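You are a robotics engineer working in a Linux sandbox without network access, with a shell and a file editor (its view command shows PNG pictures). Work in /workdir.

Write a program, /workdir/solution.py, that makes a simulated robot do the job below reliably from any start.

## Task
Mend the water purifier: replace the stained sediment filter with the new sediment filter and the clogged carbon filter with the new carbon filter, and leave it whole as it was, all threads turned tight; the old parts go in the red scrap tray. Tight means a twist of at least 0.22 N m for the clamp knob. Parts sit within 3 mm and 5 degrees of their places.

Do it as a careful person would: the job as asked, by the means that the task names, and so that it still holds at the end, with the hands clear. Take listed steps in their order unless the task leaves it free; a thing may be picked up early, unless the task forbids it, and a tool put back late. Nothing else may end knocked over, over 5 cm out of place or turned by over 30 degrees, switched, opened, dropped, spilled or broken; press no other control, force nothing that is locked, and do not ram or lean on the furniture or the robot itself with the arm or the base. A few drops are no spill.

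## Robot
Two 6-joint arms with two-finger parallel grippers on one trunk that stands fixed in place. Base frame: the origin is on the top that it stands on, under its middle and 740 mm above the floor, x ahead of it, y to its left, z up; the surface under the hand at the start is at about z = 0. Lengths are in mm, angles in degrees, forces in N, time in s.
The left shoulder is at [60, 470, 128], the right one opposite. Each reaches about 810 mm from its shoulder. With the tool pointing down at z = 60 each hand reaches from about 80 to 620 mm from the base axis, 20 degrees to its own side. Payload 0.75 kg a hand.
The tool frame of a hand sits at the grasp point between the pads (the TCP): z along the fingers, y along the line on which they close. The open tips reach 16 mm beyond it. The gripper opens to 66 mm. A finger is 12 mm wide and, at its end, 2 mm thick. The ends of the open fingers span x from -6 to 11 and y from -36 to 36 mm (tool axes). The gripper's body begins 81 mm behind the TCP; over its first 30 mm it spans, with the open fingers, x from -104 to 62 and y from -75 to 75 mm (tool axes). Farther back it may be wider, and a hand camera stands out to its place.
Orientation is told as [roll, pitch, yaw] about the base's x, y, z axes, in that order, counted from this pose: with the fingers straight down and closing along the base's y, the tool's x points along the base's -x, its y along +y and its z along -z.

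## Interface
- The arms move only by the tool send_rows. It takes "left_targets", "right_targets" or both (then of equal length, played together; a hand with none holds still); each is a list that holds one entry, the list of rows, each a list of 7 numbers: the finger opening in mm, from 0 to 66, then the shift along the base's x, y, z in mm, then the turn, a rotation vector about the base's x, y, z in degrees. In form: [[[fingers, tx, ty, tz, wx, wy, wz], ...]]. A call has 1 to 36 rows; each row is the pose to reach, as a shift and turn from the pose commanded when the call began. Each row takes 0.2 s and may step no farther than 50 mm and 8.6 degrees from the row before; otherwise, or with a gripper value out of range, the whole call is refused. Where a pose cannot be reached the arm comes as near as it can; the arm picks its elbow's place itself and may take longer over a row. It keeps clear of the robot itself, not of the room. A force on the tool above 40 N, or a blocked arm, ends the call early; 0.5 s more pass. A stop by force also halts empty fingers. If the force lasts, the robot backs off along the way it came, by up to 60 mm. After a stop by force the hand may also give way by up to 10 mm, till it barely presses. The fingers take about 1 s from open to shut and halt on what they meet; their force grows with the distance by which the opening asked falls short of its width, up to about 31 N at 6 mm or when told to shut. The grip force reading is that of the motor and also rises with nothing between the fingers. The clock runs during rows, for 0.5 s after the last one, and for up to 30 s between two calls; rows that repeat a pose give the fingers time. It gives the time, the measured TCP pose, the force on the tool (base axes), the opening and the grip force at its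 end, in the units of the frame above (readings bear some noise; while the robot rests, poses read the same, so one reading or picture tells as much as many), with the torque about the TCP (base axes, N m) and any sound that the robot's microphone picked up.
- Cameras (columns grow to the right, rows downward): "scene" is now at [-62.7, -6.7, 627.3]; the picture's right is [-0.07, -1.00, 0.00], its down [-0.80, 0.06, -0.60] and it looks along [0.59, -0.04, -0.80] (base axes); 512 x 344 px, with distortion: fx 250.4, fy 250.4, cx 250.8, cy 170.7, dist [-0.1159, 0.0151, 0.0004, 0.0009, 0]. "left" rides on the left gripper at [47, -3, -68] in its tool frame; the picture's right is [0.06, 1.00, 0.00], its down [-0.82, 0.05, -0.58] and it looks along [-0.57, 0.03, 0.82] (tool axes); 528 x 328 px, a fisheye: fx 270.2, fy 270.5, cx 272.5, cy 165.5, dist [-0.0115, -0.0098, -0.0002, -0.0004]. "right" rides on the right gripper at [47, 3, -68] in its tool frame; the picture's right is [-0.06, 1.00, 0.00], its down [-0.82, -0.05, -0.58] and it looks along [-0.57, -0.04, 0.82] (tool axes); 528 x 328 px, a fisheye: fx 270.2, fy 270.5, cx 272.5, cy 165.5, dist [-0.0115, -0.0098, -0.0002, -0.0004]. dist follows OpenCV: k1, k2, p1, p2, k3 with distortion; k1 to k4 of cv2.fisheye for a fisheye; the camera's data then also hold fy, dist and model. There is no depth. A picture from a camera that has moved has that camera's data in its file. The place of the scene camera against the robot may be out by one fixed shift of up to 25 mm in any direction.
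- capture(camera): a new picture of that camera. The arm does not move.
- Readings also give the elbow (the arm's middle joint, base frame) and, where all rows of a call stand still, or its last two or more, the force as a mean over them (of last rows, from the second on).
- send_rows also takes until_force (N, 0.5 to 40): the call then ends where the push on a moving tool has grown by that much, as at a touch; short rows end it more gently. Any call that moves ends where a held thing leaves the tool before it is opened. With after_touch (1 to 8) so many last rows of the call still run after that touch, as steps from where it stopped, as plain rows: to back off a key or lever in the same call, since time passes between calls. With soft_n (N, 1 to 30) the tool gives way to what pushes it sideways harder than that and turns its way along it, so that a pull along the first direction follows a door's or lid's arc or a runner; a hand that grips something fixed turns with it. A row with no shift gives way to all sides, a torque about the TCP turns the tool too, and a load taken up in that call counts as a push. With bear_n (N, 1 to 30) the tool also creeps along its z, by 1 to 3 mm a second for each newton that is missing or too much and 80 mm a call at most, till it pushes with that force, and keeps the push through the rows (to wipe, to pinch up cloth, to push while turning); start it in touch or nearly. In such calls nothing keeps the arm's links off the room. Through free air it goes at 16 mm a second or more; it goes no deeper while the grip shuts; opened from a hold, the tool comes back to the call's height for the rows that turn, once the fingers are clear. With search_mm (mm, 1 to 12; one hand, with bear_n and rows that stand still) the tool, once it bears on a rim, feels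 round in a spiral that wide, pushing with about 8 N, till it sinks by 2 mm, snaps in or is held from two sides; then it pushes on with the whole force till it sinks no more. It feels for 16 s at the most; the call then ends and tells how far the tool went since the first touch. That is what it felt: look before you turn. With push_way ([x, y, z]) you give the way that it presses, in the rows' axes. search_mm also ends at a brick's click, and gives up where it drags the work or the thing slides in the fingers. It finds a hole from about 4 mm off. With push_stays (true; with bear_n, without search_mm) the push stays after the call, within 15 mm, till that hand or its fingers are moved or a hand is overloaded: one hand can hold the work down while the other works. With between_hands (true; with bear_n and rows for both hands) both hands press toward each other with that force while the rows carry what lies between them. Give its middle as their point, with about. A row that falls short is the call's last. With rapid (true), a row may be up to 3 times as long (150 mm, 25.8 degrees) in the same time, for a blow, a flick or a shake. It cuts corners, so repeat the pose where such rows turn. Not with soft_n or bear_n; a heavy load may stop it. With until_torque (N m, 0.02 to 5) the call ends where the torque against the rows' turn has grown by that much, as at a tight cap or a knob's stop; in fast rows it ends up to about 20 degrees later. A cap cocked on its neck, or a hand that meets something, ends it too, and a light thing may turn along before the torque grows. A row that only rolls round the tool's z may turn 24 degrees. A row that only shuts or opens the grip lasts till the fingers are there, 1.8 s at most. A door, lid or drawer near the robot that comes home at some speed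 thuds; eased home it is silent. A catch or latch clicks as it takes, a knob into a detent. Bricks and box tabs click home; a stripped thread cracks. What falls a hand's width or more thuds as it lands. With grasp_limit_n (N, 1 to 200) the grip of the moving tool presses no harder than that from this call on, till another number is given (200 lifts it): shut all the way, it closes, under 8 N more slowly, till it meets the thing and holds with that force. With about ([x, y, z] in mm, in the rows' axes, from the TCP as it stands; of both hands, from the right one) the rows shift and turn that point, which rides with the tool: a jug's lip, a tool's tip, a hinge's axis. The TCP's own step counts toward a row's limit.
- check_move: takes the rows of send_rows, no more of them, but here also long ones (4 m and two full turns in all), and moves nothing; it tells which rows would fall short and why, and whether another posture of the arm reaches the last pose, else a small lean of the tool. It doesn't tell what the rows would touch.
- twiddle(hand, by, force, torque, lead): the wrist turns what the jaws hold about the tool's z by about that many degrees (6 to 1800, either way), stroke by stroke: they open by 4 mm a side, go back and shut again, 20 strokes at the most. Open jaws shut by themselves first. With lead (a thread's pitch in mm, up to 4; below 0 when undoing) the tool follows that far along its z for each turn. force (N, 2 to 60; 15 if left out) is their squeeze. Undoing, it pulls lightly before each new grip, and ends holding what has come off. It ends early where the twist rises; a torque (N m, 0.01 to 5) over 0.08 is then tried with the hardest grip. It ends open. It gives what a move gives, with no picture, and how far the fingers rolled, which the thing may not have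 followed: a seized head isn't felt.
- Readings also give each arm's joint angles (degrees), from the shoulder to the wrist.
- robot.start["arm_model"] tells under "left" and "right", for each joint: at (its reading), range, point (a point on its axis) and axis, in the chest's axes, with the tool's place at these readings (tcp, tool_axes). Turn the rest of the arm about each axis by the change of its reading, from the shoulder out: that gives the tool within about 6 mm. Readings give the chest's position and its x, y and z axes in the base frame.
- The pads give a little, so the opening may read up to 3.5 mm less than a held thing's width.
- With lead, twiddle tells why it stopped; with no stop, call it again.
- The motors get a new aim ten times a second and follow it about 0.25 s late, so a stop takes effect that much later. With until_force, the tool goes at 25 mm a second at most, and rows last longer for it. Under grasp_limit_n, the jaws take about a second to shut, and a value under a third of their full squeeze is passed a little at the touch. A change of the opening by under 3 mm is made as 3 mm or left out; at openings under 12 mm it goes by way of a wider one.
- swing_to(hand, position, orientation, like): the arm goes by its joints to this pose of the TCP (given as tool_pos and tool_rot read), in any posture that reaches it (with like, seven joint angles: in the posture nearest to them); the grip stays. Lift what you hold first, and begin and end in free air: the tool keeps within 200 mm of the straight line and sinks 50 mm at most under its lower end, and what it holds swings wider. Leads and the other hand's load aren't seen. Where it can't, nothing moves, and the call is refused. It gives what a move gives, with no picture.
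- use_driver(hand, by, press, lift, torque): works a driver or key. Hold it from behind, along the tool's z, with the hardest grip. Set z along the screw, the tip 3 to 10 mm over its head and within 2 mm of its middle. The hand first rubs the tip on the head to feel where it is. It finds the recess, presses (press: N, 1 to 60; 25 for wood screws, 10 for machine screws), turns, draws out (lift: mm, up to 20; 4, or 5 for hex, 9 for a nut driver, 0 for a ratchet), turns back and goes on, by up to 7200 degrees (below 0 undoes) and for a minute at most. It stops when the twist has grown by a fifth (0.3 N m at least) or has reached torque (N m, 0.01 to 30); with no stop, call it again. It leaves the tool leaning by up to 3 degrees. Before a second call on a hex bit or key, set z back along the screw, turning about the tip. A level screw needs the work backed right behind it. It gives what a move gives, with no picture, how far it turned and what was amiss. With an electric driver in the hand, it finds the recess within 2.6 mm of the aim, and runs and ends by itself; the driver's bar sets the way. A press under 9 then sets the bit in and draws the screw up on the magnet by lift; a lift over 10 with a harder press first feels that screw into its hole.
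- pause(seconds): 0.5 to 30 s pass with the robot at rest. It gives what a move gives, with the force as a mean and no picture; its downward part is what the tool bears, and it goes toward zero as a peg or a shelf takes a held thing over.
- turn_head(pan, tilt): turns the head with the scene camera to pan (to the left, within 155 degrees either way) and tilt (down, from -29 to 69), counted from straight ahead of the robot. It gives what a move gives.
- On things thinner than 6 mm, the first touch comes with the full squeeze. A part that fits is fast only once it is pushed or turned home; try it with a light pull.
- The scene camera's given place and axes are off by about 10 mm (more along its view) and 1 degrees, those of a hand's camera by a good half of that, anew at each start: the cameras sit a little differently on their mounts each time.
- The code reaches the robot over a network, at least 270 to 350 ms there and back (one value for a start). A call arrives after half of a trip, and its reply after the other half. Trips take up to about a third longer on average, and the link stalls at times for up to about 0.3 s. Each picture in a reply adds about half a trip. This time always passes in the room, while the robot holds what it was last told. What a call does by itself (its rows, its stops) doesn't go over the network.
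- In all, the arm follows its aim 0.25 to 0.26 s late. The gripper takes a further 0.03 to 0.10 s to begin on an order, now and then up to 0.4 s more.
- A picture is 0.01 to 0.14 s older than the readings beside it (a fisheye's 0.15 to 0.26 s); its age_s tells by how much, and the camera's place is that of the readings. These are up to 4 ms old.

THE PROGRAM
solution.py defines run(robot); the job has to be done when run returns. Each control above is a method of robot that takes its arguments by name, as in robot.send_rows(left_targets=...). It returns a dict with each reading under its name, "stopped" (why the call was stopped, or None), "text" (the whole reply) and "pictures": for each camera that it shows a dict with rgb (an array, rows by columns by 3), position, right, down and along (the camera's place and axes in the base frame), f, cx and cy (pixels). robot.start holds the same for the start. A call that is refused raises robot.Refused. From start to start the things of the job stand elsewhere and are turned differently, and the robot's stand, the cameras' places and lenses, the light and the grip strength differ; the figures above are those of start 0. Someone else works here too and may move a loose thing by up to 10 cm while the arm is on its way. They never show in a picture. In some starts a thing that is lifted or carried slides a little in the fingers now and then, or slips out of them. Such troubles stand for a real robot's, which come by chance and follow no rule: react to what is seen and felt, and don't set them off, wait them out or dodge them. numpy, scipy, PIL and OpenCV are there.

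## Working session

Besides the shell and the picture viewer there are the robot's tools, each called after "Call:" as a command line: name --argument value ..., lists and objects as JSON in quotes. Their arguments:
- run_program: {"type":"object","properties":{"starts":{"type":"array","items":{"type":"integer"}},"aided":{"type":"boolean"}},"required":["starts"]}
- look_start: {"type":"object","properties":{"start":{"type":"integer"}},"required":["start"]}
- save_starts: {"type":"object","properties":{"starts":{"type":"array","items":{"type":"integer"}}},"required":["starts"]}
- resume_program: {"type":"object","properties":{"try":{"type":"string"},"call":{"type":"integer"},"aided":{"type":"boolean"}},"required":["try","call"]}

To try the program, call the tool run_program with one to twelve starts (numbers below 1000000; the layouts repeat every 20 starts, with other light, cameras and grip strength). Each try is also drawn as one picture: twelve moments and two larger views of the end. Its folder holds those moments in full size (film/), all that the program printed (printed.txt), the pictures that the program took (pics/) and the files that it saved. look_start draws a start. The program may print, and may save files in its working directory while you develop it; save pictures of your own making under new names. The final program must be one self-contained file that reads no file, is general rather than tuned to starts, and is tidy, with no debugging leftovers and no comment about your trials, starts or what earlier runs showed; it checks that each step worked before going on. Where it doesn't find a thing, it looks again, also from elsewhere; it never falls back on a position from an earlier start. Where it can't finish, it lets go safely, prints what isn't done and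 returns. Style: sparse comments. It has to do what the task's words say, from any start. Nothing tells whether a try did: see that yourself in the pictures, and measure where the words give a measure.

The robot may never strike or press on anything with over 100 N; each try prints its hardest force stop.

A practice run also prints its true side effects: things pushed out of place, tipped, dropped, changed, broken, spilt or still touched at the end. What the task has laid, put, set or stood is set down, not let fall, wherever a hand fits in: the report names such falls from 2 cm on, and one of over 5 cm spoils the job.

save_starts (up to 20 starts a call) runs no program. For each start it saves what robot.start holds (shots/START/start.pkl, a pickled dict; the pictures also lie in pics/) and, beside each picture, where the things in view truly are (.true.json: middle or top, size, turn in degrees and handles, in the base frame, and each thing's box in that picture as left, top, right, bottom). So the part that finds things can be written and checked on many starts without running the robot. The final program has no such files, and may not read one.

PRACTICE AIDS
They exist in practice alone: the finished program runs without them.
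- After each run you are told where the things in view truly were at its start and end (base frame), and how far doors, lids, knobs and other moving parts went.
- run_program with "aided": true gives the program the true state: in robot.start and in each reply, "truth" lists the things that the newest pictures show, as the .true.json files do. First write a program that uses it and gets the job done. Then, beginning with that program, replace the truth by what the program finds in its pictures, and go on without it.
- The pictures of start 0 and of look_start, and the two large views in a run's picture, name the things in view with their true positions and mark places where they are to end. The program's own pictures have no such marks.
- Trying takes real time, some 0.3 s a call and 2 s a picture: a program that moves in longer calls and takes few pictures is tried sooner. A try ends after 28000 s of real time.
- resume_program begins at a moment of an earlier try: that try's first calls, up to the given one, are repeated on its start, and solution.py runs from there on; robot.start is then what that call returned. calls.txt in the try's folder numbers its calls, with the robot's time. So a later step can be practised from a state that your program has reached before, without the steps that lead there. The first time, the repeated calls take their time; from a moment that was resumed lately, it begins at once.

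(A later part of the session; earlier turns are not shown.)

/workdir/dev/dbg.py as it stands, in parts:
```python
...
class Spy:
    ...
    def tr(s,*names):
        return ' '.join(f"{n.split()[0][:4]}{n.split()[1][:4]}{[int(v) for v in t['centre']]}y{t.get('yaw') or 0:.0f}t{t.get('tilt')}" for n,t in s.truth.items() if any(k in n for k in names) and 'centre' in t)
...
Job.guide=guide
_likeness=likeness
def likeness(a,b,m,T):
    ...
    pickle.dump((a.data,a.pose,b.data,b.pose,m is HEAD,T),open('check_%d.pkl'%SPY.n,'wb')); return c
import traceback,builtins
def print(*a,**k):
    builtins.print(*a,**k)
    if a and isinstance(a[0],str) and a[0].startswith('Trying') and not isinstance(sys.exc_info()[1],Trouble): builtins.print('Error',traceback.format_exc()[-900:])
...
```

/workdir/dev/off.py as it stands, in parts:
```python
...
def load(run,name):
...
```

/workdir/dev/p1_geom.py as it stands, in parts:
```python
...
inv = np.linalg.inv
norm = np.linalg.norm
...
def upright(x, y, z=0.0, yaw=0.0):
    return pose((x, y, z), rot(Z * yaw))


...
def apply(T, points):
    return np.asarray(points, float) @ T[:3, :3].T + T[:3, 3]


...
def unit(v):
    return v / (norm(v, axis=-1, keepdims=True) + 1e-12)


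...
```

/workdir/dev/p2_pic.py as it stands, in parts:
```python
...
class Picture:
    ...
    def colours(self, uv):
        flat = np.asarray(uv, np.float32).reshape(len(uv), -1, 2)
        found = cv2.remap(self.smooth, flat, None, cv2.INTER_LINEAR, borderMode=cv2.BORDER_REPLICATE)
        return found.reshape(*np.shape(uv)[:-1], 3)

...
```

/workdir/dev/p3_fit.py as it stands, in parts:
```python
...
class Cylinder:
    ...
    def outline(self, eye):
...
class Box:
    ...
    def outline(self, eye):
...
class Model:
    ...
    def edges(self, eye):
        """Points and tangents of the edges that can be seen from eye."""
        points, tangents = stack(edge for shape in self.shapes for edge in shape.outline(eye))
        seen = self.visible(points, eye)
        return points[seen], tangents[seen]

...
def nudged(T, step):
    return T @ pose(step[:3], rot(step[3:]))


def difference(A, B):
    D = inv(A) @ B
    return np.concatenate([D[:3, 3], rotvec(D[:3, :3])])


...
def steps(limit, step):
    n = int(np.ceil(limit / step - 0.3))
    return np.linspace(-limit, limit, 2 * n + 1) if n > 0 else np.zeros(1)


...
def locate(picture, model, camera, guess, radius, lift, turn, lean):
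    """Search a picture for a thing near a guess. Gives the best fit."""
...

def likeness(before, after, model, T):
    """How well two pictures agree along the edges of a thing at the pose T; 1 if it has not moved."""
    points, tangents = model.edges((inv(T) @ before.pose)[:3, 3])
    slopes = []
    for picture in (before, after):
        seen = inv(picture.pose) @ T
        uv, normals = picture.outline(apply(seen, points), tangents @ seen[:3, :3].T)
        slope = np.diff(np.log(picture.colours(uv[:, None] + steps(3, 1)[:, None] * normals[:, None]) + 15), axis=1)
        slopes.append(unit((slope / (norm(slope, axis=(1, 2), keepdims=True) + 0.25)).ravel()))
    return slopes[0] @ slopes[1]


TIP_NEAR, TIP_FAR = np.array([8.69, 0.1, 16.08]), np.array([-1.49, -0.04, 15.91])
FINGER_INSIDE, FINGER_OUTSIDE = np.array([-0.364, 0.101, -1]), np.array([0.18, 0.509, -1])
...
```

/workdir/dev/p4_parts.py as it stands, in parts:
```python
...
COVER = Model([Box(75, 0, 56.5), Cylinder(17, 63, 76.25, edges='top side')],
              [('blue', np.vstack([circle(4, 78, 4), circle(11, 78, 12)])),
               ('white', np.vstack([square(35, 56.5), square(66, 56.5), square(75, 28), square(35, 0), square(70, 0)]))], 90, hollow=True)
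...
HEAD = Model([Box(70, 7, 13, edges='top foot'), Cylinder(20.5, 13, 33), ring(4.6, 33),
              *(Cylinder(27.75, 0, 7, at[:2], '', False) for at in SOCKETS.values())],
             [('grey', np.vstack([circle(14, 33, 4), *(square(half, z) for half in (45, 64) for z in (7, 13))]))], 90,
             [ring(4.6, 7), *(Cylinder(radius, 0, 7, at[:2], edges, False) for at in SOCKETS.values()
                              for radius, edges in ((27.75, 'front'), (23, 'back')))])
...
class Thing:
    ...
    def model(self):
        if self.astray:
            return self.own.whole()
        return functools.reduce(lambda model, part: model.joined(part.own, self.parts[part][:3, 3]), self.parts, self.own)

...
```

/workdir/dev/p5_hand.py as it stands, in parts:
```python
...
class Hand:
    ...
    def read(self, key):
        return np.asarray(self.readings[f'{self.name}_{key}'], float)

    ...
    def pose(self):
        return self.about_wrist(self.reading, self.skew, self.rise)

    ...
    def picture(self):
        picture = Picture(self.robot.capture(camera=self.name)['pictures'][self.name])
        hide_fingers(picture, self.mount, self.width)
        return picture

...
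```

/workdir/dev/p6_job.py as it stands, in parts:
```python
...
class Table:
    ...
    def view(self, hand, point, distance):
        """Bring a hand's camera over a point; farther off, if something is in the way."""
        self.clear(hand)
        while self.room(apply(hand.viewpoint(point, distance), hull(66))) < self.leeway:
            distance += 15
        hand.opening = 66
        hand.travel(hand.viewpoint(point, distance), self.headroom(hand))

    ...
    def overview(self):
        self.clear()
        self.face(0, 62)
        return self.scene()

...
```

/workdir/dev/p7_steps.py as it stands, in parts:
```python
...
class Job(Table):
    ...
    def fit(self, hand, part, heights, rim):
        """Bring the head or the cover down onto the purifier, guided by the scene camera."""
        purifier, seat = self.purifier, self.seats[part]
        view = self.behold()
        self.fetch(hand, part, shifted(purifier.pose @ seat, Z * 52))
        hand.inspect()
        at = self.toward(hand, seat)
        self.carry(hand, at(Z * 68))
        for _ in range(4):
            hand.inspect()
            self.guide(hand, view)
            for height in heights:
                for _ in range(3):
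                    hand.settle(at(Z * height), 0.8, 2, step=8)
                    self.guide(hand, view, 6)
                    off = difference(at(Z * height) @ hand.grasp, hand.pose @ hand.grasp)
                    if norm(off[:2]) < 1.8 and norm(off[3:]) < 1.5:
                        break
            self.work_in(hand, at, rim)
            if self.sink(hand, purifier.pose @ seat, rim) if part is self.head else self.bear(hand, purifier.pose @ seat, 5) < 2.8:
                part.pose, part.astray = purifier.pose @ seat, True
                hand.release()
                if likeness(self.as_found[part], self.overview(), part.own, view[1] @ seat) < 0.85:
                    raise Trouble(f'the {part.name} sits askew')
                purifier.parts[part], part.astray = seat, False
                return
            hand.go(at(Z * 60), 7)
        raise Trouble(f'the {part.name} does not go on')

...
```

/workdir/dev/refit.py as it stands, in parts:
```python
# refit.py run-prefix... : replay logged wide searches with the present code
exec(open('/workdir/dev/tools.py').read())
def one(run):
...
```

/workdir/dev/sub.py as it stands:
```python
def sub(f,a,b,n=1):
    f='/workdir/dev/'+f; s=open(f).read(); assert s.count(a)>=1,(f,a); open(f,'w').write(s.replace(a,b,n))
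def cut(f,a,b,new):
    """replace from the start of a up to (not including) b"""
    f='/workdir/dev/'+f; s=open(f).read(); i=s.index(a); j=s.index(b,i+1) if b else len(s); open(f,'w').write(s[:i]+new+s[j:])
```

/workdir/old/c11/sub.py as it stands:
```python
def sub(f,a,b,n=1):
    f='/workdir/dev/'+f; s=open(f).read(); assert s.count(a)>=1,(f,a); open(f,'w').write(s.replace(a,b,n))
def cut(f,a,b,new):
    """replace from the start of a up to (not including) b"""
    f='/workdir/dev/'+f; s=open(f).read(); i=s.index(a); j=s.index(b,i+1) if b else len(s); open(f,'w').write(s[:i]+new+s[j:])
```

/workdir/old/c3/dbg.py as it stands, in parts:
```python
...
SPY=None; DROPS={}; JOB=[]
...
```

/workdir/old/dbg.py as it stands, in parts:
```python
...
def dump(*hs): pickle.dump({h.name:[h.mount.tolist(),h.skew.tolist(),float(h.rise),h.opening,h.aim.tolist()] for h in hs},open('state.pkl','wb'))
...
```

```bash
cd /workdir; cat /tmp/refit.txt; cat > dev/seatpairs.py <<'E'
exec(open('/workdir/dev/tools.py').read())
import re
from collections import defaultdict
def build():
    S=pickle.load(open('/workdir/dev/seat_set.pkl','rb')); G=defaultdict(list); out=[]
    for s in S: G[s['run'].split('start')[1]].append(s)
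    for st,v in G.items():
        for s in v:
            if s['i']<20 and s['c']['centre'][2]<164.5: continue
            refs=[r for r in v if r is not s and r['c']['centre'][2]<164.5 and r['c']['tilt']<1 and norm(np.subtract(r['data']['along'],s['data']['along']))<0.02 and (r['run']!=s['run'] or abs(r['i']-s['i'])>15)]
            if not refs: continue
            r=refs[0]; a,b=Picture(r['data']),Picture(s['data'])
            T=a.pose@locate(a,COVER,inv(a.pose),upright(*r['c']['centre'][:2],125,r['c']['yaw']),30,10,5,1).pose
            d=np.subtract(s['c']['centre'],r['c']['centre'])
            out.append((f"{s['run']}:{s['i']}",r['data'],a.pose,s['data'],b.pose,False,T,d[2],s['c']['tilt']))
    for f in sorted(glob.glob('/workdir/runs/*/check_*.pkl')):
        o=pickle.load(open(f,'rb'))
        if len(o)==6: out.append((f[14:-4].replace('/check_',':'),*o,0,0))
    pickle.dump(out,open('/tmp/pairs.pkl','wb'))
if not os.path.exists('/tmp/pairs.pkl'): build()
P=pickle.load(open('/tmp/pairs.pkl','rb'))
def pics(p):
    a,b=Picture(p[1]),Picture(p[3]); a.pose,b.pose=p[2],p[4]; return a,b,HEAD if p[5] else COVER,p[6]
E
cat > /tmp/b1.py <<'E'
exec(open('/workdir/dev/seatpairs.py').read())
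def drift(before,after,model,T,prior):
    points, tangents = model.edges((inv(T) @ before.pose)[:3, 3])
    def slopes(picture,T):
        seen = inv(picture.pose) @ T
        uv, normals = picture.outline(apply(seen, points), tangents @ seen[:3, :3].T)
        slope = np.diff(np.log(picture.colours(uv[:, None] + steps(4, 1)[:, None] * normals[:, None]) + 15), axis=1)
        return unit((slope / (norm(slope, axis=(1, 2), keepdims=True) + 0.25)).ravel())
    want=slopes(before,T); s=np.zeros(6)
    for _ in range(8):
        now=slopes(after,nudged(T,s))
        J=np.array([slopes(after,nudged(T,s+d))-slopes(after,nudged(T,s-d)) for d in np.eye(6)*0.5]).T
        s=s+np.linalg.solve(J.T@J+np.diag(prior),J.T@(want-now)-prior*s)
    return s,want@slopes(after,nudged(T,s))
rows=[]
for p in P:
    a=pics(p); s,c=drift(*a,np.ones(6)*1e-4); s2,c2=drift(*a,np.array([1e-4,1e-4,9,9,9,1e-4]))
    rows.append((p[0],p[5],p[7],p[8],likeness(*a),s,c,s2,c2))
    if p[7]>.5 or p[8]>0 or norm(s[3:5])>.8 or abs(s[2])>1.3 or rows[-1][4]<.87: print(p[0],'head'*p[5],'dz',p[7],'tilt',p[8],'L%.2f'%rows[-1][4],s,'%.2f'%c,'| level',s2[[0,1,5]],'%.2f'%c2)
G=[r for r in rows if r[2]<.5 and not r[3]]; print(len(G),np.percentile([[abs(r[5][2]),norm(r[5][3:5]),r[6],r[8]] for r in G],[0,5,50,95,100],axis=0))
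E
python3 /tmp/b1.py
```

```text
030_start17:412  dz 4.0 tilt 4 L0.80 [-0.1  -0.93  3.75  3.35 -0.27  0.35] 0.96 | level [ 0.07 -2.41  0.13] 0.84
047_start43:37  dz 4.0 tilt 4 L0.66 [ 0.81  0.02  4.49 -0.29  3.31 -0.7 ] 0.95 | level [ 1.84  2.53 -2.04] 0.82
049_start52:326  dz 9.0 tilt 0 L0.76 [-0.06 -2.84  8.42  0.07 -0.41  1.43] 0.98 | level [1.18 1.54 1.31] 0.87
068_start70:31  dz 2.0 tilt 5 L0.35 [ 0.03 -1.52  2.34  0.66 -0.51  0.01] 0.40 | level [-1.79 -1.53  0.55] 0.41
069_start76:841  dz 7.0 tilt 5 L0.31 [ 2.03 -2.85  2.52  1.74  0.71  0.38] 0.39 | level [ 2.1  -2.99  0.28] 0.37
069_start76:926  dz 4.0 tilt 4 L0.64 [ 0.42  2.44 -0.65 -0.26  2.9   0.91] 0.83 | level [2.91 2.02 0.03] 0.79
075_start89:299 head dz 0 tilt 0 L0.95 [ 0.88 -0.07 -1.55  0.35  0.13  0.03] 0.97 | level [-0.02 -0.65 -0.11] 0.96
079_start103:314 head dz 0 tilt 0 L0.95 [ 1.09 -1.39 -1.76  0.75 -0.17  0.33] 0.97 | level [-0.15 -0.88  0.05] 0.97
079_start105:309 head dz 0 tilt 0 L0.94 [ 2.12  1.37 -1.81 -0.12  0.37  0.43] 0.96 | level [1.11 0.35 0.35] 0.96
079_start106:304 head dz 0 tilt 0 L0.95 [ 1.01  0.61 -1.46  0.29  0.25 -0.92] 0.98 | level [ 0.36  0.03 -1.07] 0.97
079_start95:306 head dz 0 tilt 0 L0.96 [ 1.17  0.7  -1.46  0.25  0.4  -0.06] 0.97 | level [ 0.43  0.09 -0.23] 0.97
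079_start98:271 head dz 0 tilt 0 L0.95 [ 0.74  0.15 -0.58  1.3   0.2  -0.67] 0.96 | level [ 0.38 -0.28 -1.25] 0.96
081_start107:484 head dz 0 tilt 0 L0.94 [-0.82 -0.12  0.24  0.43  0.69 -0.12] 0.96 | level [-0.35 -0.4  -0.12] 0.96
081_start107:619  dz 0 tilt 0 L0.86 [-0.89 -1.23 -0.21  0.13 -0.1  -0.11] 0.96 | level [-1.09 -1.24 -0.17] 0.96
081_start111:302 head dz 0 tilt 0 L0.96 [ 0.78 -0.24 -0.65  0.64  0.72 -0.66] 0.97 | level [ 0.84 -0.38 -0.82] 0.97
081_start113:485  dz 0 tilt 0 L0.84 [ 1.74  0.91 -0.23  0.01 -0.01 -1.27] 0.97 | level [ 1.64  0.8  -1.27] 0.97
081_start113:549  dz 0 tilt 0 L0.83 [ 1.65  0.23 -0.39  0.06  0.07 -1.73] 0.98 | level [ 1.56 -0.01 -1.75] 0.98
081_start115:361 head dz 0 tilt 0 L0.95 [ 1.3   0.78 -1.57  0.7   0.69 -0.71] 0.96 | level [ 0.61 -0.04 -1.  ] 0.96
081_start115:496  dz 0 tilt 0 L0.81 [-0.98  2.58 -0.59 -0.31 -0.48  1.28] 0.96 | level [-1.99  2.62  1.47] 0.96
081_start115:563  dz 0 tilt 0 L0.78 [-1.5   2.51 -0.59 -0.31 -0.57  1.27] 0.95 | level [-2.65  2.58  1.49] 0.95
081_start115:625  dz 0 tilt 0 L0.74 [-1.73  2.88 -0.74 -0.29 -0.57  1.31] 0.95 | level [-3.01  2.86  1.52] 0.95
081_start115:694  dz 0 tilt 0 L0.78 [-1.92  2.54 -0.75 -0.16 -0.48  1.42] 0.95 | level [-3.07  2.37  1.59] 0.95
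081_start115:759  dz 0 tilt 0 L0.85 [-1.57  1.61 -0.39 -0.21 -0.55  1.01] 0.96 | level [-2.53  1.64  1.21] 0.96
081_start115:827  dz 0 tilt 0 L0.75 [-1.74  2.81 -0.74 -0.18 -0.52  1.38] 0.95 | level [-2.94  2.69  1.58] 0.95
101 [[0.   0.01 0.95 0.95]
 [0.03 0.03 0.96 0.96]
 [0.35 0.21 0.98 0.98]
 [1.46 0.77 0.99 0.99]
 [1.81 1.32 1.   1.  ]]
```

```bash
cd /workdir; cat > /tmp/e.py <<'E'
exec(open('/workdir/dev/sub.py').read())
cut('p3_fit.py',"def likeness(","TIP_NEAR, TIP_FAR =",'''def drift(before, after, model, guess):
    """How a thing has shifted and turned from one picture to another, and how well their edges then agree."""
    A, B = (locate(picture, model, inv(picture.pose), guess, 50, 8, 30, 1).pose for picture in (before, after))
    points, tangents = model.edges(inv(A)[:3, 3])

    def slopes(picture, T):
        uv, normals = picture.outline(apply(T, points), tangents @ T[:3, :3].T)
        slope = np.diff(np.log(picture.colours(uv[:, None] + steps(4, 1)[:, None] * normals[:, None]) + 15), axis=1)
        return unit((slope / (norm(slope, axis=(1, 2), keepdims=True) + 0.25)).ravel())

    wanted, fits = slopes(before, A), []
    for T in (A, B):
        for _ in range(12):
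            gains = np.array([slopes(after, nudged(T, step)) - slopes(after, nudged(T, -step)) for step in np.eye(6) / 2])
            T = nudged(T, np.linalg.solve(gains @ gains.T + np.eye(6) / 1e4, gains @ (wanted - slopes(after, T))))
        fits.append((difference(before.pose @ A, after.pose @ T), wanted @ slopes(after, T)))
    return max(fits, key=lambda fit: fit[1])


''')
sub('p7_steps.py',"""                if likeness(self.as_found[part], self.overview(), part.own, view[1] @ seat) < 0.85:
""","""                change, likeness = drift(self.as_found[part], self.overview(), part.own, view[1] @ seat)
                if likeness < 0.65 or change[2] > 2.7 or norm(change[3:5]) > 2.2:
""")
cut('dbg.py',"_likeness=likeness","import traceback",'''_drift=drift
def drift(a,b,m,T):
    d,c=_drift(a,b,m,T); print('      CHECK #%d'%SPY.n,'head' if m is HEAD else 'cover','%.2f'%c,d,SPY.tr('head' if m is HEAD else 'cover'))
    pickle.dump((a.data,a.pose,b.data,b.pose,m is HEAD,T),open('check_%d.pkl'%SPY.n,'wb')); return d,c
''')
E
python3 /tmp/e.py; cat > /tmp/b2.py <<'E'
exec(open('/workdir/dev/seatpairs.py').read())
rows=[]; t=time.time()
for p in P:
    a=pics(p); s,c=drift(*a)
    rows.append((p[0],p[5],p[7],p[8],s,c))
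    if p[7]>.5 or p[8]>0 or norm(s[3:5])>1 or abs(s[2])>1.5 or c<.94: print(p[0],'head'*p[5],'dz',p[7],'tilt',p[8],s,'%.2f'%c,flush=True)
G=[r for r in rows if r[2]<.5 and not r[3]]; print(len(G),(time.time()-t)/len(P),np.percentile([[r[4][2],norm(r[4][3:5]),r[5]] for r in G],[0,5,50,95,100],axis=0))
E
OMP_NUM_THREADS=1 timeout 570 python3 /tmp/b2.py; cat /tmp/refit.txt
```

```text
030_start17:412  dz 4.0 tilt 4 [-0.26 -1.37  4.42  3.33 -0.2   0.38] 0.96
047_start43:37  dz 4.0 tilt 4 [ 1.09 -0.2   4.89 -0.32  3.28 -0.7 ] 0.95
049_start52:326  dz 9.0 tilt 0 [-0.09 -3.09  8.79  0.02 -0.4   1.44] 0.98
068_start70:31  dz 2.0 tilt 5 [ -0.74 -42.7    1.94   4.86   0.19  -0.33] 0.84
069_start76:841  dz 7.0 tilt 5 [15.8  -6.23  7.16  2.92  3.21  7.84] 0.67
069_start76:926  dz 4.0 tilt 4 [ 0.85  1.29  0.55 -0.56  3.04  1.22] 0.82
075_start76:292 head dz 0 tilt 0 [ 1.51  0.6  -1.86  0.64  0.37 -0.25] 0.96
075_start89:299 head dz 0 tilt 0 [ 0.95 -0.09 -1.65  0.3   0.08  0.01] 0.97
079_start103:314 head dz 0 tilt 0 [ 1.88 -2.02 -2.94  0.68 -0.32  0.34] 0.97
079_start104:310 head dz 0 tilt 0 [ 1.35  0.29 -1.69  0.4   0.15 -0.75] 0.97
079_start105:309 head dz 0 tilt 0 [ 3.03  2.36 -3.3   0.17  0.33  0.49] 0.96
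079_start98:271 head dz 0 tilt 0 [ 1.17  0.11 -1.14  1.31  0.22 -0.65] 0.97
081_start115:361 head dz 0 tilt 0 [ 1.46  0.8  -1.72  0.68  0.62 -0.72] 0.96
101 2.408477174901517 [[-3.3   0.    0.95]
 [-1.65  0.03  0.96]
 [-0.3   0.19  0.98]
 [ 0.39  0.74  0.99]
 [ 0.61  1.33  1.  ]]
```

```bash
cd /workdir; cat /tmp/refit.txt; pgrep -af refit.py; ls dev | head -100; wc -l dev/p*.py
```

```text
a1.py
a10.py
a11.py
a12.py
a13.py
a14.py
a15.py
a16.py
a17.py
a2.py
a3.py
a4.py
a5.py
a6.py
a7.py
a8.py
a9.py
b1.py
b2.py
b3.py
b4.py
b5.py
b6.py
b7.py
cal.py
calls.py
cam.py
dbg.py
e1.py
e10.py
e11.py
e12.py
e13.py
e14.py
e15.py
e16.py
e17.py
e18.py
e19.py
e2.py
e20.py
e21.py
e22.py
e23.py
e24.py
e25.py
e26.py
e27.py
e3.py
e4.py
e5.py
e6.py
e7.py
e8.py
e9.py
f1.py
final.sh
g1.py
g10.py
g11.py
g12.py
g2.py
g3.py
g4.py
g5.py
g6.py
g7.py
g8.py
g9.py
h1.py
h1b.py
h2.py
h3.py
h4.py
h5.py
h6.py
h7.py
h8.py
h9.py
i0.py
i1.py
k1.py
k2.py
k3.py
k4.py
k5.py
k6.py
k7.py
lay.py
lib0.py
off.py
ov.py
p0_head.py
p1_geom.py
p2_pic.py
p3_fit.py
p4_parts.py
p5_hand.py
p6_a_search.py
p6_job.py
   17 dev/p0_head.py
  117 dev/p1_geom.py
  141 dev/p2_pic.py
  374 dev/p3_fit.py
  117 dev/p4_parts.py
  261 dev/p5_hand.py
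   81 dev/p6_a_search.py
  397 dev/p6_job.py
  392 dev/p7_steps.py
 1897 total
```

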